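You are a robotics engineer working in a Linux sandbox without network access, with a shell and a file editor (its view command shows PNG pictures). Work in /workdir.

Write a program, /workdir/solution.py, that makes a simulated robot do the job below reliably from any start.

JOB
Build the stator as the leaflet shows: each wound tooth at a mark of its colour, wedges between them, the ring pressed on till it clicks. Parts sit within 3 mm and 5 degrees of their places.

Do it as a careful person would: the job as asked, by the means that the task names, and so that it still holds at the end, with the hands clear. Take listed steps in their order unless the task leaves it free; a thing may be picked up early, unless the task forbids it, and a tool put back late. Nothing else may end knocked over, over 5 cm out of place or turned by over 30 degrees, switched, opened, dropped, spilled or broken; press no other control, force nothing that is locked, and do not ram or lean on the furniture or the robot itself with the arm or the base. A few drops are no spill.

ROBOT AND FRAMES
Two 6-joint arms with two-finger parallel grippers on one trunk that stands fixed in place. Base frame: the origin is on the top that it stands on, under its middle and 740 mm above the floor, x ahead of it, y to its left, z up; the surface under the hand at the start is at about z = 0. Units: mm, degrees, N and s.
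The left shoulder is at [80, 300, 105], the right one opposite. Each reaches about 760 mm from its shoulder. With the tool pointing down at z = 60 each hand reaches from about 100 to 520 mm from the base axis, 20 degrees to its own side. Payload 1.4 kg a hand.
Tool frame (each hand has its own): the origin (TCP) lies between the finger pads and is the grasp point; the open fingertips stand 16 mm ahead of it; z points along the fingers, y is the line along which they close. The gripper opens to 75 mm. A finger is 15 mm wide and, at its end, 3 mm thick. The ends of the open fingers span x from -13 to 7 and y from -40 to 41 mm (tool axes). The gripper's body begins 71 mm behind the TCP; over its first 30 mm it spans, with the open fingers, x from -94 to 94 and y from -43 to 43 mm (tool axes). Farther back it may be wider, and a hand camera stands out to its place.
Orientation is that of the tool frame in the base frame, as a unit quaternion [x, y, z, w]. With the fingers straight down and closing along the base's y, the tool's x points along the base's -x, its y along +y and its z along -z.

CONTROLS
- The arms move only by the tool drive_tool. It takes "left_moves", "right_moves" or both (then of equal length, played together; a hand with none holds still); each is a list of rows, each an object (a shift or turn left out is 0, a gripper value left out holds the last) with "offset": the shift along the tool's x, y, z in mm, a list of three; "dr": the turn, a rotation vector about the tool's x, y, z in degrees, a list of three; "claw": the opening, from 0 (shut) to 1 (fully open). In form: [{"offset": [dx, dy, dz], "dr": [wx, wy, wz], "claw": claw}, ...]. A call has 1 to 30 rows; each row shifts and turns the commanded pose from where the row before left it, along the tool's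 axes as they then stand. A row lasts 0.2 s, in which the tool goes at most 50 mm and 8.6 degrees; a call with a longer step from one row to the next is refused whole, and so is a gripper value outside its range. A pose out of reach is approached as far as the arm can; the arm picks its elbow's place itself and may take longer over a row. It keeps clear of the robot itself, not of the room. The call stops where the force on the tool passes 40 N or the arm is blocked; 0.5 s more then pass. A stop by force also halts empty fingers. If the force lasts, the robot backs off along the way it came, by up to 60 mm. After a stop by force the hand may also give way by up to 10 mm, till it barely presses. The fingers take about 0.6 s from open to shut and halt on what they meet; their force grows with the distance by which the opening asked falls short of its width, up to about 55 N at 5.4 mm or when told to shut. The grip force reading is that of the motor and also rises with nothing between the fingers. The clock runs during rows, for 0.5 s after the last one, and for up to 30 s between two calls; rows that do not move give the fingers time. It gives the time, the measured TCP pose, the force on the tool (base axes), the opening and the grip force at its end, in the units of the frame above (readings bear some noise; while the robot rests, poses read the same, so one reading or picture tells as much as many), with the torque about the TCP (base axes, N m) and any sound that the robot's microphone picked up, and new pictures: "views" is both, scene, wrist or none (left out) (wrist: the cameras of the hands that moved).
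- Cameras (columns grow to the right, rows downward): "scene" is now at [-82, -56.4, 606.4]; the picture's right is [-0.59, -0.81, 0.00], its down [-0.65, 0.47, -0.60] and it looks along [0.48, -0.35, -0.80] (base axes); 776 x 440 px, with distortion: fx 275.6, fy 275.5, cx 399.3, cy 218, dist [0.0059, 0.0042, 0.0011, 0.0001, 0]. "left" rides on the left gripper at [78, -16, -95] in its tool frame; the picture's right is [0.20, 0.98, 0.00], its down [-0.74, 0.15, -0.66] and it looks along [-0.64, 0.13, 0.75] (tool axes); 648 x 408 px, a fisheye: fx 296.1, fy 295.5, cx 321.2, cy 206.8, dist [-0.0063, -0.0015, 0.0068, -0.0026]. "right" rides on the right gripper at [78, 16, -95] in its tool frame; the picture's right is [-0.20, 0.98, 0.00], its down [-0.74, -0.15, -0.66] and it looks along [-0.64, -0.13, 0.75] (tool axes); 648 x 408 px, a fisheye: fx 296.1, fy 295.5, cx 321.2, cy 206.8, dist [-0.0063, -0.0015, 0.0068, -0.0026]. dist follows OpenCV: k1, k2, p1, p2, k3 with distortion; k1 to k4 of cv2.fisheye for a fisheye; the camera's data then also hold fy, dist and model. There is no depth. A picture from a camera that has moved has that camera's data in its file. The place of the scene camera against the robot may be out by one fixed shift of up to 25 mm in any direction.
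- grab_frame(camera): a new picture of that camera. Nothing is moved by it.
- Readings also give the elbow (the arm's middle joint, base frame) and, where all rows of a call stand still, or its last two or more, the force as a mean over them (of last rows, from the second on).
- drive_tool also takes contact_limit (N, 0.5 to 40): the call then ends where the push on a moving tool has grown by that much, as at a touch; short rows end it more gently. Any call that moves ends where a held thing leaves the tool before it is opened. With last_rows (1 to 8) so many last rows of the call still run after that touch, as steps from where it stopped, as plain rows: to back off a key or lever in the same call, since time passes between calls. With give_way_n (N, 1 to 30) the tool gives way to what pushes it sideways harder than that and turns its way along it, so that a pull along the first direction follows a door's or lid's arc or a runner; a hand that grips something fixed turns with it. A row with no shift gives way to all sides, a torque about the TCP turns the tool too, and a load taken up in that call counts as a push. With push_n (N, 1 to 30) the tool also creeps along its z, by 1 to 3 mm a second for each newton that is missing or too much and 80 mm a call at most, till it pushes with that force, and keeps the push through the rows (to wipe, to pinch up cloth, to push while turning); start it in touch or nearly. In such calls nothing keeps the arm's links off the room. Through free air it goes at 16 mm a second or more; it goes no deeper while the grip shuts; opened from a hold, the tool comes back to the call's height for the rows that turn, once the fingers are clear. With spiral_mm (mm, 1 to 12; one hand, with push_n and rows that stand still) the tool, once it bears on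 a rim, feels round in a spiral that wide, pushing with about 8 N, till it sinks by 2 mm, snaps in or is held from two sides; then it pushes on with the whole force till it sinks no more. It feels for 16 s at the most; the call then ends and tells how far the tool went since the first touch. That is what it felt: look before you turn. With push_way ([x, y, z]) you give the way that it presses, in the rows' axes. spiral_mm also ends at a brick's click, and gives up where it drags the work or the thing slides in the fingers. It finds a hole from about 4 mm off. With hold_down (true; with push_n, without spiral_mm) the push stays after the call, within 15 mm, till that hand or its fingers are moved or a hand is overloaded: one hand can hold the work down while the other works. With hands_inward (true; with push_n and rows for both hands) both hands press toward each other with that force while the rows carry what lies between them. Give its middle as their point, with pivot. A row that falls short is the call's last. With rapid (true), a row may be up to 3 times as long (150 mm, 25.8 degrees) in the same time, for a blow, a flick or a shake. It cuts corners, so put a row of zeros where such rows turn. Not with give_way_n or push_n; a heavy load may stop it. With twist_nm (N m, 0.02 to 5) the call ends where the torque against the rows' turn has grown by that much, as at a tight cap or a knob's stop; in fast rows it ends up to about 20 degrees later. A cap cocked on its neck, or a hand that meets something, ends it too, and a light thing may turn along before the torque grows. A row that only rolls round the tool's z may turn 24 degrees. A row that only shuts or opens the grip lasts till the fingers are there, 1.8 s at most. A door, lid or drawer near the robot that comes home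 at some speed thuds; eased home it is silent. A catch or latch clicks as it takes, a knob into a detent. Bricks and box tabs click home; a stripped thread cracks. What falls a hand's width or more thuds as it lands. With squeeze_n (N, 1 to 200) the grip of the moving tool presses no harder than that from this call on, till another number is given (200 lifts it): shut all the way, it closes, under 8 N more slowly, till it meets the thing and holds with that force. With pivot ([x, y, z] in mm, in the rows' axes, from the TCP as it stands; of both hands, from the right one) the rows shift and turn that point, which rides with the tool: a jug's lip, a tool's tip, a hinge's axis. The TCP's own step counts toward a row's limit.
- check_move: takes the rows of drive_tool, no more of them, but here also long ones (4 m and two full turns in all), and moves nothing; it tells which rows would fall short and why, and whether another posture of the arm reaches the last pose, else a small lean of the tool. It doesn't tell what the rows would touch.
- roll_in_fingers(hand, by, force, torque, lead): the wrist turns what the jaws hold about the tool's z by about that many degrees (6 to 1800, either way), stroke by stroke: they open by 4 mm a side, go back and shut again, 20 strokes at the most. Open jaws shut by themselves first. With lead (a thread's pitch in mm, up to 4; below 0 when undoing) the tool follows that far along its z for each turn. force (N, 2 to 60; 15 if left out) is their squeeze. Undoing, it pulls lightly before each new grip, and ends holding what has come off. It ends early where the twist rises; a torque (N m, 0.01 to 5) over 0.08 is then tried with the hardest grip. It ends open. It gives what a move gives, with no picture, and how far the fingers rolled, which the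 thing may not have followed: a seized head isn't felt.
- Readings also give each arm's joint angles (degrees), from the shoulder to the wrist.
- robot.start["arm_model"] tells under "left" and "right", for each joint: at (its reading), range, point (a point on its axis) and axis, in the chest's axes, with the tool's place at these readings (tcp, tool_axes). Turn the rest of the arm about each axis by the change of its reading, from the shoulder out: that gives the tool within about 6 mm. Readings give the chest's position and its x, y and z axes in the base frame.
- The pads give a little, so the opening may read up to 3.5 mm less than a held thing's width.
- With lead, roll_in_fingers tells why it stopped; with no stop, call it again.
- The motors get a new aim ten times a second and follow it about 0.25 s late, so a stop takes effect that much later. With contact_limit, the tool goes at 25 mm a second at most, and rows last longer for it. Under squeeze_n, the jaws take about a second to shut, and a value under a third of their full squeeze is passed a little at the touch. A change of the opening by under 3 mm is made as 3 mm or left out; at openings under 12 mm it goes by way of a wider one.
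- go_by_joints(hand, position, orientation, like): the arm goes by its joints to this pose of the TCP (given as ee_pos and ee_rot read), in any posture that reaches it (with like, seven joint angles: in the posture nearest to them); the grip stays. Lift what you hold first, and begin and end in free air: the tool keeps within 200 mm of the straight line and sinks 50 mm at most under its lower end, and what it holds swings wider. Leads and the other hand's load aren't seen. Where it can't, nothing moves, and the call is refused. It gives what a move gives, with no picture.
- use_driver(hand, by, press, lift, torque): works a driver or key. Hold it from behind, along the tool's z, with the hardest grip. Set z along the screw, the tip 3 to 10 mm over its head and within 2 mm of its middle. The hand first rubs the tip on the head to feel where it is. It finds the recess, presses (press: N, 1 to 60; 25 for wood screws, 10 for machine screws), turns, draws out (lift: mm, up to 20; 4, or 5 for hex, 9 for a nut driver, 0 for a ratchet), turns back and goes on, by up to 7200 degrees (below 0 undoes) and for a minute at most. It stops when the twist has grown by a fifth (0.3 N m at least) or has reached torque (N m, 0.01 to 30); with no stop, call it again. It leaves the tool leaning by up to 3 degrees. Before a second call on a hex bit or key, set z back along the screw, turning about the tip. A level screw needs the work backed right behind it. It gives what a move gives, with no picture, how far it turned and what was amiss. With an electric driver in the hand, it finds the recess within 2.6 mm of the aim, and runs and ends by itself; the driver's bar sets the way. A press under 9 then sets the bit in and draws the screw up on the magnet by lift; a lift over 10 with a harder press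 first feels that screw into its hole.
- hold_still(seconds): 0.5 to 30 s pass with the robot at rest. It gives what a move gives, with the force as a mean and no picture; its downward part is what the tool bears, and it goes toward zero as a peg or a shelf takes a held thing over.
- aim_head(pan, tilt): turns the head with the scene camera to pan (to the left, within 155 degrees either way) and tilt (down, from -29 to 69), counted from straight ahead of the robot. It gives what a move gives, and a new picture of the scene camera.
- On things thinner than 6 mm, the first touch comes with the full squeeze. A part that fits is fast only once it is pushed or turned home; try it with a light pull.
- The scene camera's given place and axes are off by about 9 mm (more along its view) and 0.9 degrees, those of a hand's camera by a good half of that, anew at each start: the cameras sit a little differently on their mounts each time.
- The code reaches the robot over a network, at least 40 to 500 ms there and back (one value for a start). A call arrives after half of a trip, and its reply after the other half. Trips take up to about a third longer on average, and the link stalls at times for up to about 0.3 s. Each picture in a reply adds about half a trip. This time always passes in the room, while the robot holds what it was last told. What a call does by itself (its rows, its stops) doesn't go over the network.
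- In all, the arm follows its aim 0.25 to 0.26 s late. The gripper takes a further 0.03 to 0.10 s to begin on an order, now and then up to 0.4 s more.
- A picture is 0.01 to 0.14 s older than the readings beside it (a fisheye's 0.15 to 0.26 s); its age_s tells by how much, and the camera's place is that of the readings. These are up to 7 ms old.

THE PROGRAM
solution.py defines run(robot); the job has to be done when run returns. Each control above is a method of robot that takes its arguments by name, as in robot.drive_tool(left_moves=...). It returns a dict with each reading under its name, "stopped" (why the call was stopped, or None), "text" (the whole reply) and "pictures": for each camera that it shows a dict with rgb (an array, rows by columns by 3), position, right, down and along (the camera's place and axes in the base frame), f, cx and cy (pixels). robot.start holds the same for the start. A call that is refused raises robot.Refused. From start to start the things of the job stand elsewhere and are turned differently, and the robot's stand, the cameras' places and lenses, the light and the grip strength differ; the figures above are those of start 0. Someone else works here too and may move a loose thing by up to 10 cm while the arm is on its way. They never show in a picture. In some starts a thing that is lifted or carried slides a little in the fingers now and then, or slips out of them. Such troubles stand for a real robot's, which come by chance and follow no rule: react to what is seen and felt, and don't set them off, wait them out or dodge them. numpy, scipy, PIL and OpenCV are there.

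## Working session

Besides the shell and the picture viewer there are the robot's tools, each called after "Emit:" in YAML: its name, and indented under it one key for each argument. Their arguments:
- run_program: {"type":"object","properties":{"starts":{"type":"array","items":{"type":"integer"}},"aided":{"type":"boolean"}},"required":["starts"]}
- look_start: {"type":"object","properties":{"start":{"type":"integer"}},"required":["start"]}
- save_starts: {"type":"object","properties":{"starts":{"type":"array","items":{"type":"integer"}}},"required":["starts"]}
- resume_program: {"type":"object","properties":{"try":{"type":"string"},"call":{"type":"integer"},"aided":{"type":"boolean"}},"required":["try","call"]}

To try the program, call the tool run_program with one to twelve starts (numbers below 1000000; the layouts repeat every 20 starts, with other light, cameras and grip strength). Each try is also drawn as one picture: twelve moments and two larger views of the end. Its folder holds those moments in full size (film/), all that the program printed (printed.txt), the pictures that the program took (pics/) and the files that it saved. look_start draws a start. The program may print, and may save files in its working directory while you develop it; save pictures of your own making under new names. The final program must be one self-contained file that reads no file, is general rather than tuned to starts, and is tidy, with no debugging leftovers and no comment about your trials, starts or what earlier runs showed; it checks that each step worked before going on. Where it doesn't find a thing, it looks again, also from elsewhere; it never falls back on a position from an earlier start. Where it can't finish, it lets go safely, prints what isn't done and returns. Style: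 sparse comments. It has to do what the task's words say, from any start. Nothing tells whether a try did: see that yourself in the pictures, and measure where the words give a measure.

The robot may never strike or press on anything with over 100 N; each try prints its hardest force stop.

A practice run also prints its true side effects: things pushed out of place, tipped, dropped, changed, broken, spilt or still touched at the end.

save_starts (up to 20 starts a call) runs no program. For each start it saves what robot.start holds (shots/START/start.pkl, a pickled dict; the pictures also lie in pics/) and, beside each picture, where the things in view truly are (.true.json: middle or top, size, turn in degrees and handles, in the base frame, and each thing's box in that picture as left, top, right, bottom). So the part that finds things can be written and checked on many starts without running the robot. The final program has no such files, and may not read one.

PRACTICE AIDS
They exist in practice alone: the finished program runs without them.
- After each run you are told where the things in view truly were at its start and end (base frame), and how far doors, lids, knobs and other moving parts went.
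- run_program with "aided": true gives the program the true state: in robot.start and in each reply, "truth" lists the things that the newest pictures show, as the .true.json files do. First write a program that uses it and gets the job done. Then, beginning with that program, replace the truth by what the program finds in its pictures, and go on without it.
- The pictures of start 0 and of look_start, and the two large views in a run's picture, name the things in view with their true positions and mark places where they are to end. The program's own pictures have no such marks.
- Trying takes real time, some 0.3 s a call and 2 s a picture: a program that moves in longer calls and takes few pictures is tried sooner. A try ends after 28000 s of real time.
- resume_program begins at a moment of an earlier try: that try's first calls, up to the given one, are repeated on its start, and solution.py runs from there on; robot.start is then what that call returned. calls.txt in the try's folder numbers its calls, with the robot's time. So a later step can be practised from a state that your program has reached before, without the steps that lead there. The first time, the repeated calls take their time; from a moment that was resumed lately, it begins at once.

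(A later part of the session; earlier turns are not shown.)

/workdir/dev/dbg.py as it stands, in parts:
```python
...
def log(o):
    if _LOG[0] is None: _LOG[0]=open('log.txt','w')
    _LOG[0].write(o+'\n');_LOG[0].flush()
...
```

Emit:
run_program:
  starts: [124,138,129,122,125,136]
  aided: true

```text
start 124: the program ran to its end; ended at 1024 s after 691 calls; force stops 0; side effects: none; picture: runs/044_start124/film.png
truly, at the start (base frame, mm): red wound tooth middle [391.0, 170.0, 34.0], turned 7.0 degrees; yellow wound tooth middle [170.0, 321.0, 34.0], turned 15.0 degrees; blue wound tooth middle [395.0, 327.0, 34.0], turned -13.0 degrees; red wound tooth middle [272.0, 309.0, 34.0], turned -9.0 degrees; yellow wound tooth middle [272.0, 420.0, 34.0], turned -20.0 degrees; blue wound tooth middle [459.0, 367.0, 34.0], turned -114.0 degrees; red wound tooth middle [228.0, 215.0, 34.0], turned 174.0 degrees; yellow wound tooth middle [418.0, 231.0, 34.0], turned 9.0 degrees; blue wound tooth middle [317.0, 191.0, 34.0], turned -23.0 degrees; cream spacer wedge middle [185.0, -152.0, 45.0], turned -81.0 degrees; cream spacer wedge middle [193.0, -204.0, 45.0], turned -81.0 degrees; cream spacer wedge middle [201.0, -255.0, 45.0], turned -81.0 degrees; cream spacer wedge middle [224.0, -146.0, 45.0], turned -81.0 degrees; cream spacer wedge middle [232.0, -198.0, 45.0], turned -81.0 degrees; cream spacer wedge middle [240.0, -249.0, 45.0], turned -81.0 degrees; cream spacer wedge middle [264.0, -140.0, 45.0], turned -81.0 degrees
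truly, at the end (base frame, mm): red wound tooth middle [385.0, -11.0, 42.0], turned -62.0 degrees; yellow wound tooth middle [345.0, 97.0, 42.0], turned 99.0 degrees; blue wound tooth middle [309.0, 77.0, 42.0], turned 137.0 degrees; red wound tooth middle [385.0, 91.0, 42.0], turned 62.0 degrees; yellow wound tooth middle [310.0, 2.0, 42.0], turned -140.0 degrees; blue wound tooth middle [344.0, -17.0, 42.0], turned -97.0 degrees; red wound tooth middle [297.0, 40.0, 42.0], turned -180.0 degrees; yellow wound tooth middle [410.0, 20.0, 42.0], turned -20.0 degrees; blue wound tooth middle [410.0, 60.0, 42.0], turned 20.0 degrees; cream spacer wedge middle [185.0, -152.0, 45.0], turned -81.0 degrees; cream spacer wedge middle [193.0, -204.0, 45.0], turned -81.0 degrees; cream spacer wedge middle [201.0, -255.0, 45.0], turned -81.0 degrees; cream spacer wedge middle [224.0, -146.0, 45.0], turned -81.0 degrees; cream spacer wedge middle [232.0, -198.0, 45.0], turned -81.0 degrees; cream spacer wedge middle [240.0, -249.0, 45.0], turned -81.0 degrees; cream spacer wedge middle [264.0, -140.0, 45.0], turned -81.0 degrees

start 138: the program ran to its end; ended at 1993 s after 2556 calls; force stops 2, the hardest at 57 N; side effects: none; picture: runs/044_start138/film.png
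truly, at the start (base frame, mm): red wound tooth middle [391.0, 89.0, 34.0], turned 73.0 degrees; yellow wound tooth middle [126.0, -103.0, 34.0], turned 73.0 degrees; blue wound tooth middle [344.0, 11.0, 34.0], turned 33.0 degrees; red wound tooth middle [162.0, -42.0, 34.0], turned 72.0 degrees; yellow wound tooth middle [130.0, 24.0, 34.0], turned 35.0 degrees; blue wound tooth middle [151.0, 105.0, 34.0], turned 141.0 degrees; red wound tooth middle [235.0, -123.0, 34.0], turned 42.0 degrees; yellow wound tooth middle [209.0, 12.0, 34.0], turned 65.0 degrees; blue wound tooth middle [280.0, -16.0, 34.0], turned 49.0 degrees; cream spacer wedge middle [347.0, -355.0, 45.0], turned -73.0 degrees; cream spacer wedge middle [363.0, -404.0, 45.0], turned -73.0 degrees; cream spacer wedge middle [378.0, -454.0, 45.0], turned -73.0 degrees; cream spacer wedge middle [386.0, -343.0, 45.0], turned -73.0 degrees; cream spacer wedge middle [401.0, -392.0, 45.0], turned -73.0 degrees; cream spacer wedge middle [417.0, -442.0, 45.0], turned -73.0 degrees; cream spacer wedge middle [424.0, -331.0, 45.0], turned -73.0 degrees
truly, at the end (base frame, mm): red wound tooth middle [491.0, -161.0, 42.0], turned -13.0 degrees; yellow wound tooth middle [48.0, -55.0, 19.0], turned -166.0 degrees; blue wound tooth middle [344.0, 11.0, 34.0], turned 33.0 degrees; red wound tooth middle [394.0, -187.0, 42.0], turned -137.0 degrees; yellow wound tooth middle [488.0, -121.0, 42.0], turned 27.0 degrees; blue wound tooth middle [153.0, 109.0, 34.0], turned 140.0 degrees; red wound tooth middle [419.0, -89.0, 42.0], turned 102.0 degrees; yellow wound tooth middle [387.0, -112.0, 42.0], turned 143.0 degrees; blue wound tooth middle [280.0, -16.0, 34.0], turned 49.0 degrees; cream spacer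 wedge middle [347.0, -355.0, 45.0], turned -73.0 degrees; cream spacer wedge middle [363.0, -404.0, 45.0], turned -73.0 degrees; cream spacer wedge middle [378.0, -454.0, 45.0], turned -73.0 degrees; cream spacer wedge middle [386.0, -343.0, 45.0], turned -73.0 degrees; cream spacer wedge middle [401.0, -392.0, 45.0], turned -73.0 degrees; cream spacer wedge middle [417.0, -442.0, 45.0], turned -73.0 degrees; cream spacer wedge middle [424.0, -331.0, 45.0], turned -73.0 degrees
Not done: 1 x yellow tooth to set, 3 x blue tooth to set, 9 x wedge to set, 1 x ring to set, the ring to press home; no way to bring a yellow tooth to its place.

start 129: the program ran to its end; ended at 610 s after 699 calls; force stops 0; side effects: none; picture: runs/044_start129/film.png
truly, at the start (base frame, mm): red wound tooth middle [464.0, 248.0, 34.0], turned -18.0 degrees; yellow wound tooth middle [166.0, 438.0, 34.0], turned 47.0 degrees; blue wound tooth middle [410.0, 405.0, 34.0], turned 13.0 degrees; yellow wound tooth middle [329.0, 519.0, 34.0], turned 8.0 degrees; blue wound tooth middle [450.0, 487.0, 34.0], turned -9.0 degrees; red wound tooth middle [261.0, 314.0, 34.0], turned -23.0 degrees; yellow wound tooth middle [293.0, 417.0, 34.0], turned -68.0 degrees; blue wound tooth middle [447.0, 345.0, 34.0], turned 12.0 degrees; cream spacer wedge middle [189.0, -37.0, 45.0], turned -116.0 degrees; cream spacer wedge middle [167.0, -84.0, 45.0], turned -116.0 degrees; cream spacer wedge middle [144.0, -131.0, 45.0], turned -116.0 degrees; cream spacer wedge middle [225.0, -54.0, 45.0], turned -116.0 degrees; cream spacer wedge middle [203.0, -101.0, 45.0], turned -116.0 degrees; cream spacer wedge middle [181.0, -148.0, 45.0], turned -116.0 degrees; cream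 spacer wedge middle [261.0, -72.0, 45.0], turned -116.0 degrees; cream spacer wedge middle [239.0, -119.0, 45.0], turned -116.0 degrees
truly, at the end (base frame, mm): red wound tooth middle [385.0, 90.0, 42.0], turned -63.0 degrees; yellow wound tooth middle [166.0, 438.0, 34.0], turned 47.0 degrees; blue wound tooth middle [410.0, 405.0, 34.0], turned 13.0 degrees; red wound tooth middle [385.0, 191.0, 42.0], turned 62.0 degrees; yellow wound tooth middle [329.0, 519.0, 34.0], turned 8.0 degrees; blue wound tooth middle [450.0, 487.0, 34.0], turned -9.0 degrees; red wound tooth middle [366.0, -25.0, 17.0], turned -89.0 degrees; yellow wound tooth middle [301.0, 437.0, 34.0], turned -33.0 degrees; blue wound tooth middle [447.0, 345.0, 34.0], turned 12.0 degrees; cream spacer wedge middle [189.0, -37.0, 45.0], turned -116.0 degrees; cream spacer wedge middle [167.0, -84.0, 45.0], turned -116.0 degrees; cream spacer wedge middle [144.0, -131.0, 45.0], turned -116.0 degrees; cream spacer wedge middle [225.0, -54.0, 45.0], turned -116.0 degrees; cream spacer wedge middle [203.0, -101.0, 45.0], turned -116.0 degrees; cream spacer wedge middle [181.0, -148.0, 45.0], turned -116.0 degrees; cream spacer wedge middle [261.0, -72.0, 45.0], turned -116.0 degrees
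Not done: 1 x red tooth to set, 3 x yellow tooth to set, 3 x blue tooth to set, 9 x wedge to set, 1 x ring to set, the ring to press home; the way is blocked.

start 122: the program ran to its end; ended at 850 s after 490 calls; force stops 0; side effects: none; picture: runs/044_start122/film.png
truly, at the start (base frame, mm): red wound tooth middle [419.0, 370.0, 34.0], turned -128.0 degrees; yellow wound tooth middle [140.0, 524.0, 34.0], turned 11.0 degrees; blue wound tooth middle [458.0, 461.0, 34.0], turned 26.0 degrees; red wound tooth middle [122.0, 427.0, 34.0], turned -16.0 degrees; yellow wound tooth middle [267.0, 571.0, 34.0], turned 6.0 degrees; blue wound tooth middle [364.0, 638.0, 34.0], turned 7.0 degrees; red wound tooth middle [196.0, 341.0, 34.0], turned 36.0 degrees; yellow wound tooth middle [237.0, 428.0, 34.0], turned -11.0 degrees; blue wound tooth middle [290.0, 344.0, 34.0], turned -34.0 degrees; cream spacer wedge middle [142.0, 100.0, 45.0], turned -87.0 degrees; cream spacer wedge middle [144.0, 48.0, 45.0], turned -87.0 degrees; cream spacer wedge middle [147.0, -4.0, 45.0], turned -87.0 degrees; cream spacer wedge middle [182.0, 102.0, 45.0], turned -87.0 degrees; cream spacer wedge middle [184.0, 50.0, 45.0], turned -87.0 degrees; cream spacer wedge middle [187.0, -2.0, 45.0], turned -87.0 degrees; cream spacer wedge middle [222.0, 104.0, 45.0], turned -87.0 degrees
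truly, at the end (base frame, mm): red wound tooth middle [384.0, 291.0, 42.0], turned 58.0 degrees; yellow wound tooth middle [152.0, 458.0, 34.0], turned 13.0 degrees; blue wound tooth middle [458.0, 461.0, 34.0], turned 26.0 degrees; red wound tooth middle [155.0, 407.0, 17.0], turned 1.0 degrees; yellow wound tooth middle [267.0, 571.0, 34.0], turned 6.0 degrees; blue wound tooth middle [364.0, 638.0, 34.0], turned 7.0 degrees; red wound tooth middle [296.0, 241.0, 42.0], turned -177.0 degrees; yellow wound tooth middle [237.0, 428.0, 34.0], turned -11.0 degrees; blue wound tooth middle [290.0, 344.0, 34.0], turned -34.0 degrees; cream spacer wedge middle [142.0, 100.0, 45.0], turned -87.0 degrees; cream spacer wedge middle [144.0, 48.0, 45.0], turned -87.0 degrees; cream spacer wedge middle [147.0, -4.0, 45.0], turned -87.0 degrees; cream spacer wedge middle [182.0, 102.0, 45.0], turned -87.0 degrees; cream spacer wedge middle [184.0, 50.0, 45.0], turned -87.0 degrees; cream spacer wedge middle [187.0, -2.0, 45.0], turned -87.0 degrees; cream spacer wedge middle [222.0, 104.0, 45.0], turned -87.0 degrees
Not done: 1 x red tooth to set, 3 x yellow tooth to set, 3 x blue tooth to set, 9 x wedge to set, 1 x ring to set, the ring to press home; a finger has landed on the red tooth.

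start 125: the program ran to its end; ended at 375 s after 235 calls; force stops 0; side effects: none; picture: runs/044_start125/film.png
truly, at the start (base frame, mm): red wound tooth middle [410.0, -19.0, 34.0], turned 72.0 degrees; yellow wound tooth middle [91.0, 18.0, 34.0], turned 36.0 degrees; blue wound tooth middle [360.0, 28.0, 34.0], turned 14.0 degrees; red wound tooth middle [125.0, -112.0, 34.0], turned 68.0 degrees; yellow wound tooth middle [179.0, 55.0, 34.0], turned 34.0 degrees; blue wound tooth middle [177.0, 134.0, 34.0], turned 46.0 degrees; red wound tooth middle [231.0, -108.0, 34.0], turned 64.0 degrees; yellow wound tooth middle [250.0, 31.0, 34.0], turned -136.0 degrees; blue wound tooth middle [303.0, -177.0, 34.0], turned 56.0 degrees; cream spacer wedge middle [364.0, -463.0, 45.0], turned -11.0 degrees; cream spacer wedge middle [415.0, -473.0, 45.0], turned -11.0 degrees; cream spacer wedge middle [466.0, -483.0, 45.0], turned -11.0 degrees; cream spacer wedge middle [372.0, -424.0, 45.0], turned -11.0 degrees; cream spacer wedge middle [423.0, -434.0, 45.0], turned -11.0 degrees; cream spacer wedge middle [474.0, -444.0, 45.0], turned -11.0 degrees; cream spacer wedge middle [380.0, -384.0, 45.0], turned -11.0 degrees
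truly, at the end (base frame, mm): red wound tooth middle [318.0, 410.0, 20.0], turned -108.0 degrees; yellow wound tooth middle [91.0, 18.0, 34.0], turned 36.0 degrees; blue wound tooth middle [360.0, 28.0, 34.0], turned 14.0 degrees; red wound tooth middle [394.0, -186.0, 42.0], turned -135.0 degrees; yellow wound tooth middle [179.0, 55.0, 34.0], turned 34.0 degrees; blue wound tooth middle [177.0, 134.0, 34.0], turned 46.0 degrees; red wound tooth middle [492.0, -161.0, 42.0], turned -14.0 degrees; yellow wound tooth middle [250.0, 31.0, 34.0], turned -136.0 degrees; blue wound tooth middle [303.0, -177.0, 34.0], turned 56.0 degrees; cream spacer wedge middle [364.0, -463.0, 45.0], turned -11.0 degrees; cream spacer wedge middle [415.0, -473.0, 45.0], turned -11.0 degrees; cream spacer wedge middle [466.0, -483.0, 45.0], turned -11.0 degrees; cream spacer wedge middle [372.0, -424.0, 45.0], turned -11.0 degrees; cream spacer wedge middle [423.0, -434.0, 45.0], turned -11.0 degrees; cream spacer wedge middle [474.0, -444.0, 45.0], turned -11.0 degrees; cream spacer wedge middle [380.0, -384.0, 45.0], turned -11.0 degrees
Not done: 1 x red tooth to set, 3 x yellow tooth to set, 3 x blue tooth to set, 9 x wedge to set, 1 x ring to set, the ring to press home; the left arm cannot withdraw.
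Not done: the left arm cannot withdraw.

start 136: the program ran to its end; ended at 1220 s after 688 calls; force stops 0; side effects: none; picture: runs/044_start136/film.png
truly, at the start (base frame, mm): red wound tooth middle [284.0, 59.0, 34.0], turned 25.0 degrees; yellow wound tooth middle [160.0, 271.0, 34.0], turned -31.0 degrees; blue wound tooth middle [494.0, 158.0, 34.0], turned 5.0 degrees; red wound tooth middle [155.0, 114.0, 34.0], turned 37.0 degrees; yellow wound tooth middle [294.0, 274.0, 34.0], turned -7.0 degrees; blue wound tooth middle [476.0, 298.0, 34.0], turned -14.0 degrees; red wound tooth middle [265.0, 177.0, 34.0], turned -175.0 degrees; yellow wound tooth middle [462.0, 225.0, 34.0], turned -15.0 degrees; blue wound tooth middle [385.0, 138.0, 34.0], turned 12.0 degrees; cream spacer wedge middle [160.0, -189.0, 45.0], turned -61.0 degrees; cream spacer wedge middle [186.0, -234.0, 45.0], turned -61.0 degrees; cream spacer wedge middle [211.0, -280.0, 45.0], turned -61.0 degrees; cream spacer wedge middle [195.0, -169.0, 45.0], turned -61.0 degrees; cream spacer wedge middle [221.0, -215.0, 45.0], turned -61.0 degrees; cream spacer wedge middle [246.0, -260.0, 45.0], turned -61.0 degrees; cream spacer wedge middle [230.0, -150.0, 45.0], turned -61.0 degrees
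truly, at the end (base frame, mm): red wound tooth middle [296.0, -60.0, 42.0], turned 178.0 degrees; yellow wound tooth middle [410.0, -80.0, 42.0], turned -21.0 degrees; blue wound tooth middle [410.0, -40.0, 42.0], turned 21.0 degrees; red wound tooth middle [384.0, -111.0, 42.0], turned -61.0 degrees; yellow wound tooth middle [345.0, -2.0, 42.0], turned 100.0 degrees; blue wound tooth middle [345.0, -118.0, 42.0], turned -99.0 degrees; red wound tooth middle [385.0, -10.0, 42.0], turned 64.0 degrees; yellow wound tooth middle [311.0, -98.0, 42.0], turned -143.0 degrees; blue wound tooth middle [311.0, -23.0, 42.0], turned 140.0 degrees; cream spacer wedge middle [160.0, -189.0, 45.0], turned -61.0 degrees; cream spacer wedge middle [186.0, -234.0, 45.0], turned -61.0 degrees; cream spacer wedge middle [211.0, -280.0, 45.0], turned -61.0 degrees; cream spacer wedge middle [195.0, -169.0, 45.0], turned -61.0 degrees; cream spacer wedge middle [221.0, -215.0, 45.0], turned -61.0 degrees; cream spacer wedge middle [246.0, -260.0, 45.0], turned -61.0 degrees; cream spacer wedge middle [230.0, -150.0, 45.0], turned -61.0 degrees
```

```bash
cd /workdir; cat > dev/dr.sh <<'E'
#!/bin/bash
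# dr.sh DIR FROM TO : compact story of a run
awk -v a=${2:-0} -v b=${3:-99999} '{n=$1; sub("#","",n); if ($1!~/^#/) {if (m>=a && m<=b) print} else {m=n+0; if (m>=a && m<=b) print}}' /workdir/runs/$1/log.txt | grep -aE "DROP|trouble|s grip|s confirm|   #|s inspect|s closer|s plan|s held|Error" | grep -avE "trouble dropped|stops so far: [0-9]+, the hardest at [0-9]+ N$" | sed -E 's/confirm .* at/confirm/; s/^(#[0-9]+ s[0-9]+) [0-9]+s/\1/; s/hand out of reach, approached as far as the arm can: row [0-9]+ //; s/ tooth//; s/\.[0-9]([] ])/\1/g' | cut -c1-${4:-125}
E
chmod +x dev/dr.sh; for s in 124 136; do echo == $s; dev/dr.sh 044_start$s | grep -aE "DROP|trouble|   #|TRUE \[|held" | head -50; done
```

```text
== 124
   #39 heard: thud
DROP 0 at [263 310 145]
   #70 heard: thud
DROP 1 at [246 203 148]
#97 s16 inspect 0.50 [271 270 13] yaw 156 tilt 91 up [0 -1] moved 3 TRUE [283 268 17] 90
#101 s17 inspect 0.54 [270 268 10] yaw 156 tilt 91 up [0 -1] moved 4 TRUE [283 268 17] 90
#107 s19 trouble a finger has landed on the red @[273 275 50]
#113 s21 inspect 0.59 [285 266 18] yaw -75 tilt 89 up [1 -0] moved 8 TRUE [297 265 19] 90
#116 s22 inspect 0.60 [284 266 17] yaw -84 tilt 89 up [1 -0] moved 1 TRUE [297 265 19] 90
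   #143 heard: thud
DROP 2 at [143 103 147]
#149 s28 inspect 0.34 [207 63 23] yaw 131 tilt 86 up [-1 -0] moved 8 TRUE [218 64 19] 90
#152 s29 inspect 0.45 [208 63 22] yaw 132 tilt 87 up [-1 -0] moved 1 TRUE [218 64 19] 90
   #159 the right forearm leant on something, up to 8 N
   #160 the right forearm leant on something, up to 12 N
   #161 the right forearm leant on something, up to 14 N
   #162 right (row 1: the arm would meet the robot's body; short by 4 mm and 0 degrees) | the right forearm leant on somethin
   #163 the right forearm leant on something, up to 17 N
   #164 the right forearm leant on something, up to 16 N
   #194 the right tool went since the first touch: [0.1, -0.8, 0]
   #204 the right tool went since the first touch: [0.0, -0.5, -0]
   #229 heard: thud
DROP 3 at [409 230 145]
DROP 4 at [408 232 145]
#380 s50 inspect 0.62 [233 406 14] yaw -62 tilt 90 up [0 -1] moved 9 TRUE [243 404 17] 90
#383 s51 inspect 0.63 [233 406 14] yaw -62 tilt 90 up [0 -1] moved 1 TRUE [243 404 17] 90
   #395 left (row 1: joint 4 at its end (1 is at the shoulder); short by 11 mm and 2 degrees)
   #397 stopped in row 18 (left hand): the held thing left the tool; the commanded pose is now the measured one
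#398 s53 trouble the yellow has slipped out @[171 126 146]
#411 s55 inspect 0.42 [109 171 25] yaw 23 tilt 90 up [-1 -0] moved 13 TRUE [123 175 19] 90
#414 s56 inspect 0.44 [107 172 25] yaw 55 tilt 90 up [-1 -0] moved 2 TRUE [123 175 19] 90
#427 s58 held 0.89 dhold [1 -1 0 -0 1 8]
   #430 right (row 1: the arm can't take that pose from this posture; short by 0 mm and 4 degrees)
#457 s64 inspect 0.64 [336 247 19] yaw -19 tilt 89 up [1 -0] moved 2 TRUE [342 247 19] 90
   #479 heard: thud
DROP 5 at [212 121 146]
   #508 heard: thud
DROP 6 at [310 196 142]
DROP 7 at [449 373 145]
#541 s83 inspect 0.47 [371 265 11] yaw 168 tilt 91 up [0 -1] moved 9 TRUE [381 262 17] 90
#543 s84 inspect 0.48 [370 264 10] yaw 168 tilt 91 up [0 -1] moved 1 TRUE [381 262 17] 90
#590 s90 inspect 0.43 [437 291 15] yaw -129 tilt 92 up [-1 0] moved 21 TRUE [444 289 19] 90
#592 s91 inspect 0.35 [435 291 16] yaw -123 tilt 93 up [-1 0] moved 3 TRUE [444 289 19] 90
   #617 heard: thud
DROP 8 at [145 112 146]
== 136
   #41 heard: thud
DROP 0 at [285 56 153]
   #86 heard: thud
DROP 1 at [266 183 147]
#96 s12 inspect 0.43 [200 197 21] yaw 62 tilt 86 up [-0 -0] moved 10 TRUE [196 194 19] 90
#106 s14 held 0.42 dhold [15 -3 0 -0 -10 -2]
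#114 s15 inspect 0.35 [314 124 21] yaw -27 tilt 91 up [-0 -0] moved 7 TRUE [306 115 19] 90
#116 s16 inspect 0.34 [315 125 19] yaw -30 tilt 92 up [-0 -0] moved 3 TRUE [306 115 19] 90
#118 s17 inspect 0.37 [313 127 20] yaw -26 tilt 90 up [-0 -0] moved 3 TRUE [306 115 19] 90
   #130 the right wrist leant on something, up to 4 N
#160 s23 inspect 0.34 [144 120 14] yaw 41 tilt 88 up [-1 0] moved 11 TRUE [147 116 19] 90
   #167 left (row 20: the arm would meet the robot's body; short by 10 mm and 0 degrees)
   #168 left (row 2: the arm would meet the robot's body; short by 19 mm and 0 degrees)
#169 s25 trouble the way is blocked @[137 115 140]
   #170 left (row 1: the arm would meet the robot's body; short by 4 mm and 6 degrees)
   #171 left (row 1: the arm would meet the robot's body; short by 5 mm and 7 degrees)
#172 s26 trouble the way is blocked @[139 115 139]
   #174 left (row 1: the arm would meet the robot's body; short by 16 mm and 1 degrees)
#179 s28 inspect 0.66 [102 165 20] yaw 128 tilt 90 up [1 0] moved 13 TRUE [98 165 19] 90
#182 s29 inspect 0.66 [100 165 20] yaw 151 tilt 90 up [1 0] moved 2 TRUE [98 165 19] 90
   #209 heard: thud
DROP 2 at [171 69 146]
#222 s35 inspect 0.60 [111 104 19] yaw 50 tilt 91 up [0 -1] moved 6 TRUE [107 103 17] 90
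   #231 left (row 1: joint 4 at its end (1 is at the shoulder); short by 7 mm and 0 degrees)
   #284 heard: thud
DROP 3 at [272 315 148]
   #340 heard: thud
DROP 4 at [262 242 152]
   #360 the left tool went since the first touch: [-0.1, -0.1, 0]
   #380 left (row 3: joint 4 at its end (1 is at the shoulder); short by 0 mm and 0 degrees) | the left tool went since the f
   #396 left (row 3: joint 4 at its end (1 is at the shoulder); short by 0 mm and 0 degrees) | the left tool went since the f
   #418 heard: thud
DROP 5 at [454 234 155]
#423 s69 inspect 0.33 [513 219 15] yaw 140 tilt 89 up [-1 -0] moved 9 TRUE [513 209 19] 90
#425 s70 inspect 0.36 [514 220 16] yaw 127 tilt 89 up [-1 -0] moved 2 TRUE [513 209 19] 90
   #459 the right tool went since the first touch: [-0.7, -0.8, -15] | stopped in row 3 (right hand): it sank and bears again
   #474 heard: thud
DROP 6 at [465 311 156]
   #502 heard: thud
DROP 7 at [489 173 151]
#509 s88 inspect 0.27 [538 344 17] yaw -74 tilt 90 up [-1 -0] moved 8 TRUE [539 329 19] 90
#533 s91 inspect 0.27 [153 7 19] yaw -160 tilt 91 up [-1 0] moved 5 TRUE [145 1 19] 90
#554 s94 inspect 0.32 [285 81 19] yaw -169 tilt 92 up [-1 -0] moved 2 TRUE [279 74 19] 90
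#594 s103 inspect 0.30 [549 186 19] yaw -85 tilt 90 up [-0 -0] moved 5 TRUE [543 173 19] 90
   #622 heard: thud
DROP 8 at [149 103 158]
#633 s109 inspect 0.55 [170 182 17] yaw -10 tilt 91 up [0 -1] moved 3 TRUE [166 182 17] 90
```

```bash
cd /workdir && echo 129; dev/dr.sh 044_start129 | grep -av "s search" | awk '/DROP 2/{f=1} f' | head -42; echo 125; dev/dr.sh 044_start125 | awk '/DROP 2/{f=1} f' | head -24
```

```text
129
125
```

```bash
cd /workdir && echo 122; dev/dr.sh 044_start122 | awk '/DROP 2/{f=1} f' | head -30; echo 138;  dev/dr.sh 044_start138 | grep -aE "DROP|trouble|   #|TRUE \[|held" | head -40
```

```text
122
138
DROP 0 at [237 -116 145]
#59 s7 held 0.74 dhold [0 0 6 0 -0 -0]
   #64 the right tool went since the first touch: [-0.1, 0.4, 0]
   #75 the right tool went since the first touch: [-0.1, 0.2, -0]
   #85 the right tool went since the first touch: [-0.3, 0.6, 0]
   #98 the right tool went since the first touch: [0.0, 0.1, 0]
   #107 the right tool went since the first touch: [-0.1, 0.4, 0]
   #121 the right tool went since the first touch: [-0.1, 0.4, -0]
#123 s19 trouble the red does not go in @[394 -171 110]
#139 s22 trouble a finger has landed on the red @[269 102 82]
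   #157 the right tool went since the first touch: [0.1, -0.3, -0]
   #184 heard: thud
DROP 1 at [271 99 160]
#189 s33 inspect 0.38 [311 154 1] yaw 135 tilt 92 up [0 -1] moved 21 TRUE [322 146 19] 90
#191 s34 inspect 0.50 [306 152 10] yaw -45 tilt 91 up [-0 -0] moved 10 TRUE [322 146 19] 90
   #226 the right tool went since the first touch: [-1.1, -0.6, -7] | stopped in row 3 (right hand): it sank and bears again,
   #243 heard: thud
DROP 2 at [385 92 165]
#248 s45 inspect 0.48 [453 89 24] yaw 55 tilt 89 up [0 -1] moved 13 TRUE [451 81 17] 90
#250 s46 inspect 0.50 [453 90 25] yaw 55 tilt 88 up [0 -1] moved 1 TRUE [451 81 17] 90
#257 s48 trouble a finger has landed on the red @[441 96 39]
#263 s50 inspect 0.49 [454 91 23] yaw 55 tilt 89 up [0 -1] moved 14 TRUE [452 82 17] 90
#265 s51 inspect 0.53 [454 91 25] yaw 55 tilt 89 up [0 -1] moved 2 TRUE [452 82 17] 90
#272 s53 trouble a finger has landed on the red @[441 98 41]
#314 s70 inspect 0.49 [455 92 25] yaw 56 tilt 89 up [0 -1] moved 15 TRUE [453 83 17] 90
#316 s71 inspect 0.52 [454 94 24] yaw 56 tilt 88 up [0 -1] moved 2 TRUE [453 83 17] 90
#318 s72 inspect 0.51 [454 94 25] yaw 57 tilt 89 up [0 -1] moved 1 TRUE [453 83 17] 90
#325 s74 trouble a finger has landed on the red @[442 98 40]
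#367 s91 inspect 0.49 [456 93 23] yaw 57 tilt 89 up [0 -1] moved 12 TRUE [454 84 17] 90
#369 s92 inspect 0.54 [455 93 24] yaw 57 tilt 89 up [0 -1] moved 1 TRUE [454 84 17] 90
#378 s94 held 0.12 dhold [2 -11 -1 -14 -3 4]
   #414 heard: thud
DROP 3 at [128 -93 144]
DROP 4 at [198 23 151]
#781 s109 trouble no way to bring a yellow to its place @
#785 s111 inspect 0.54 [108 85 6] yaw 35 tilt 92 up [0 -1] moved 17 TRUE [120 81 19] 90
   #798 left (row 1: joint 4 at its end (1 is at the shoulder); short by 13 mm and 2 degrees)
#986 s119 inspect 0.37 [46 -57 32] yaw 93 tilt 89 up [-0 -0] moved 11 TRUE [50 -71 19] 90
   #991 stopped in row 4 (right hand): the force on the tool passed its limit at 52 N (the readings are from after the stop);
#994 s120 trouble a finger has landed on the yellow @[59 -58 44]
```

```bash
cd /workdir && for s in 129 125 122; do echo == $s; dev/dr.sh 044_start$s | grep -aE "DROP|trouble|   #|TRUE \[|held|s grip|closer" | head -36 | cut -c1-118; done
```

```text
== 129
   #40 heard: thud
DROP 0 at [273 322 143]
   #74 stopped in row 5 (left hand): the held thing left the tool; the commanded pose is now the measured one
#75 s11 trouble the red has slipped out @[272 332 146]
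   #264 heard: thud | stopped in row 11 (left hand): the held thing left the tool; the commanded pose is now the measu
#265 s15 trouble the red has slipped out @[248 389 150]
#308 s17 inspect 0.58 [175 296 18] yaw -40 tilt 91 up [0 -1] moved 13 TRUE [189 288 17] 90
#322 s18 inspect 0.45 [178 291 20] yaw -39 tilt 91 up [0 -1] moved 6 TRUE [189 288 17] 90
#360 s19 inspect 0.57 [174 296 17] yaw -39 tilt 91 up [0 -1] moved 7 TRUE [189 288 17] 90
#381 s20 closer 0.54 0.89 [3 -1 -1 0]
   #385 stopped in row 7 (left hand): the held thing left the tool; the commanded pose is now the measured one
#386 s21 trouble the red has slipped out @[249 299 103]
#397 s23 inspect 0.60 [216 295 15] yaw -33 tilt 91 up [0 -1] moved 9 TRUE [228 299 17] 90
#405 s24 closer 0.58 0.90 [0 1 -0 0]
   #411 heard: thud | stopped in row 6 (left hand): the held thing left the tool; the commanded pose is now the measur
#412 s25 trouble the red has slipped out @[219 238 149]
#419 s27 inspect 0.58 [190 246 18] yaw 63 tilt 91 up [1 -0] moved 11 TRUE [202 250 19] 90
#422 s28 inspect 0.59 [190 245 18] yaw 78 tilt 92 up [1 0] moved 1 TRUE [202 250 19] 90
#425 s29 closer 0.54 0.90 [0 1 -0 0]
   #430 left (row 6: joint 4 at its end (1 is at the shoulder); short by 12 mm and 6 degrees)
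   #446 heard: thud
DROP 1 at [144 107 148]
#495 s40 inspect 0.52 [275 382 16] yaw -23 tilt 91 up [0 -1] moved 20 TRUE [288 381 17] 90
#498 s41 inspect 0.53 [274 379 17] yaw -23 tilt 92 up [0 -1] moved 3 TRUE [288 381 17] 90
#501 s42 closer 0.58 0.84 [1 4 -0 1]
   #505 stopped in row 5 (left hand): the held thing left the tool; the commanded pose is now the measured one
#506 s43 trouble the red has slipped out @[266 369 122]
#511 s45 inspect 0.49 [261 383 13] yaw -46 tilt 90 up [0 -1] moved 25 TRUE [277 375 17] 90
#515 s46 inspect 0.36 [262 383 20] yaw -45 tilt 90 up [0 -1] moved 6 TRUE [277 375 17] 90
#519 s47 closer 0.31 0.75 [4 4 -0 2]
   #526 left (row 29: the arm would meet the robot's body; short by 13 mm and 8 degrees)
   #527 left (row 2: the arm would meet the robot's body; short by 12 mm and 6 degrees)
#528 s48 trouble the way is blocked @[193 84 145]
   #529 left (row 1: the arm would meet the robot's body; short by 13 mm and 5 degrees)
   #530 left (row 1: the arm would meet the robot's body; short by 14 mm and 5 degrees)
#531 s49 trouble the way is blocked @[193 84 145]
== 125
   #37 heard: thud
DROP 0 at [232 -111 144]
   #71 heard: thud
DROP 1 at [408 -32 160]
#76 s13 inspect 0.34 [461 -18 19] yaw 147 tilt 88 up [-1 -0] moved 6 TRUE [455 -7 19] 90
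#78 s14 closer 0.36 0.69 [0 -1 -0 2]
#103 s15 inspect 0.43 [265 -141 18] yaw 49 tilt 90 up [0 -1] moved 8 TRUE [266 -135 17] 90
#107 s16 closer 0.41 0.83 [0 -0 0 0]
#112 s17 held 0.38 dhold [-2 -4 1 -2 2 0]
   #145 the right tool went since the first touch: [0.5, -0.4, 0]
#167 s25 inspect 0.42 [145 -117 21] yaw 72 tilt 89 up [-1 0] moved 2 TRUE [145 -112 19] 90
#170 s26 closer 0.43 0.78 [-2 -2 -1 0]
   #176 the left forearm leant on something, up to 9 N
   #184 the left forearm leant on something, up to 21 N | stopped in row 10 (left hand): the arm was blocked; the comm
   #185 the left forearm leant on something, up to 22 N | stopped in row 3 (left hand): the arm was blocked (forearm o
#186 s27 trouble the way is blocked @[258 424 120]
   #187 left (row 1: joint 4 at its end (1 is at the shoulder); short by 20 mm and 8 degrees)
   #188 left (row 1: joint 4 at its end (1 is at the shoulder); short by 20 mm and 8 degrees)
   #189 left (row 1: joint 4 at its end (1 is at the shoulder); short by 20 mm and 8 degrees)
   #190 left (row 1: joint 4 at its end (1 is at the shoulder); short by 20 mm and 8 degrees)
   #191 left (row 1: joint 4 at its end (1 is at the shoulder); short by 20 mm and 8 degrees)
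   #192 left (row 1: joint 4 at its end (1 is at the shoulder); short by 20 mm and 8 degrees)
#193 s28 trouble the left arm cannot withdraw @[258 425 120]
   #194 left (row 1: joint 4 at its end (1 is at the shoulder); short by 20 mm and 8 degrees)
   #195 left (row 1: joint 4 at its end (1 is at the shoulder); short by 20 mm and 8 degrees)
   #196 left (row 1: joint 4 at its end (1 is at the shoulder); short by 20 mm and 8 degrees)
   #197 left (row 1: joint 4 at its end (1 is at the shoulder); short by 20 mm and 8 degrees)
   #198 left (row 1: joint 4 at its end (1 is at the shoulder); short by 20 mm and 8 degrees)
   #199 left (row 1: joint 4 at its end (1 is at the shoulder); short by 20 mm and 8 degrees)
#200 s29 trouble the left arm cannot withdraw @[258 425 120]
   #201 left (row 1: joint 4 at its end (1 is at the shoulder); short by 20 mm and 8 degrees)
   #202 left (row 1: joint 4 at its end (1 is at the shoulder); short by 20 mm and 8 degrees)
   #203 left (row 1: joint 4 at its end (1 is at the shoulder); short by 20 mm and 8 degrees)
   #204 left (row 1: joint 4 at its end (1 is at the shoulder); short by 20 mm and 8 degrees)
   #205 left (row 1: joint 4 at its end (1 is at the shoulder); short by 20 mm and 8 degrees)
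   #206 left (row 1: joint 4 at its end (1 is at the shoulder); short by 20 mm and 8 degrees)
== 122
DROP 0 at [415 369 144]
DROP 1 at [150 487 147]
#81 s13 inspect 0.38 [464 343 17] yaw -117 tilt 91 up [0 -1] moved 2 TRUE [464 341 17] 90
#83 s14 closer 0.35 0.65 [1 -3 -0 2]
#90 s15 held 0.42 dhold [-1 6 2 5 1 0]
#127 s22 inspect 0.54 [156 451 17] yaw 13 tilt 90 up [0 -1] moved 4 TRUE [160 447 17] 90
#140 s23 inspect 0.51 [156 448 17] yaw 12 tilt 90 up [0 -1] moved 3 TRUE [160 447 17] 90
#146 s24 closer 0.51 0.81 [-0 -1 -0 0]
#149 s25 trouble a finger has landed on the red @[155 451 41]
#165 s27 inspect 0.51 [152 439 11] yaw 11 tilt 90 up [0 -1] moved 8 TRUE [152 440 17] 90
#171 s28 closer 0.58 0.92 [-0 1 4 0]
#175 s29 trouble a finger has landed on the red @[150 451 37]
#218 s46 inspect 0.54 [152 439 12] yaw 11 tilt 90 up [0 -1] moved 7 TRUE [153 440 17] 90
#221 s47 inspect 0.52 [151 440 15] yaw 11 tilt 89 up [0 -1] moved 4 TRUE [153 440 17] 90
#224 s48 closer 0.57 0.87 [-0 0 -1 0]
#230 s49 trouble a finger has landed on the red @[149 448 30]
#277 s66 inspect 0.55 [153 435 13] yaw 8 tilt 89 up [0 -1] moved 4 TRUE [153 435 17] 90
#281 s67 inspect 0.49 [152 434 15] yaw 8 tilt 91 up [0 -1] moved 2 TRUE [153 435 17] 90
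#285 s68 closer 0.56 0.87 [0 1 -1 1]
#289 s69 trouble a finger has landed on the red @[150 443 30]
#329 s86 inspect 0.51 [153 430 16] yaw 3 tilt 90 up [0 -1] moved 6 TRUE [154 429 17] 90
#332 s87 inspect 0.51 [152 430 15] yaw 4 tilt 90 up [0 -1] moved 2 TRUE [154 429 17] 90
#335 s88 closer 0.56 0.81 [0 -1 -0 1]
#340 s89 trouble a finger has landed on the red @[151 439 30]
#380 s106 inspect 0.51 [153 424 13] yaw 3 tilt 91 up [0 -1] moved 11 TRUE [154 424 17] 90
#384 s107 closer 0.56 0.74 [0 -0 1 1]
#389 s108 trouble a finger has landed on the red @[152 432 30]
#432 s125 inspect 0.53 [154 417 11] yaw 2 tilt 91 up [0 -1] moved 5 TRUE [154 418 17] 90
#435 s126 closer 0.56 0.91 [0 -0 4 2]
#439 s127 trouble a finger has landed on the red @[148 435 28]
#478 s144 inspect 0.52 [154 418 15] yaw 1 tilt 90 up [0 -1] moved 4 TRUE [154 418 17] 90
#481 s145 closer 0.57 0.85 [-0 -1 0 0]
#486 s146 trouble a finger has landed on the red @[152 424 31]
```

```bash
cd /workdir; ls; wc -l src/*; ls dev
```

```text
a.png
dev
pics
runs
shots
solution.py
src
start0
  117 src/a_geom.py
  165 src/b_shapes.py
  168 src/c_vision.py
  319 src/d_arm.py
  161 src/e_find.py
  137 src/f_plan.py
  673 src/g_job.py
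 1740 total
RES
__pycache__
a.png
b.png
ba.py
base.py
build.py
dbg.py
dr.sh
dry.py
ed.py
fake.py
fitfinger.py
h.pkl
ins.py
kin0.py
layouts.pkl
lg.sh
lm.py
lv.sh
m.py
m0.png
m12.png
m16.png
m4.png
m8.png
mm.py
mo.py
models0.py
mont.py
mount.pkl
plot.py
r1.py
res.py
self.pkl
sol.py
t.pkl
t.py
t1.py
t2.py
t3.py
t4.py
t5.py
t6.py
t7.py
t8.py
t_leaf.py
t_scene.py
t_self.py
t_self2.py
tv.pkl
u.py
vis.py
w1.pkl
w1.py
wr.py
wr2.py
x_drop.py
x_drop2.py
x_fric.py
x_ins.py
x_near.py
x_pitch.py
x_press.py
x_ring.py
x_self.py
x_servo.py
```

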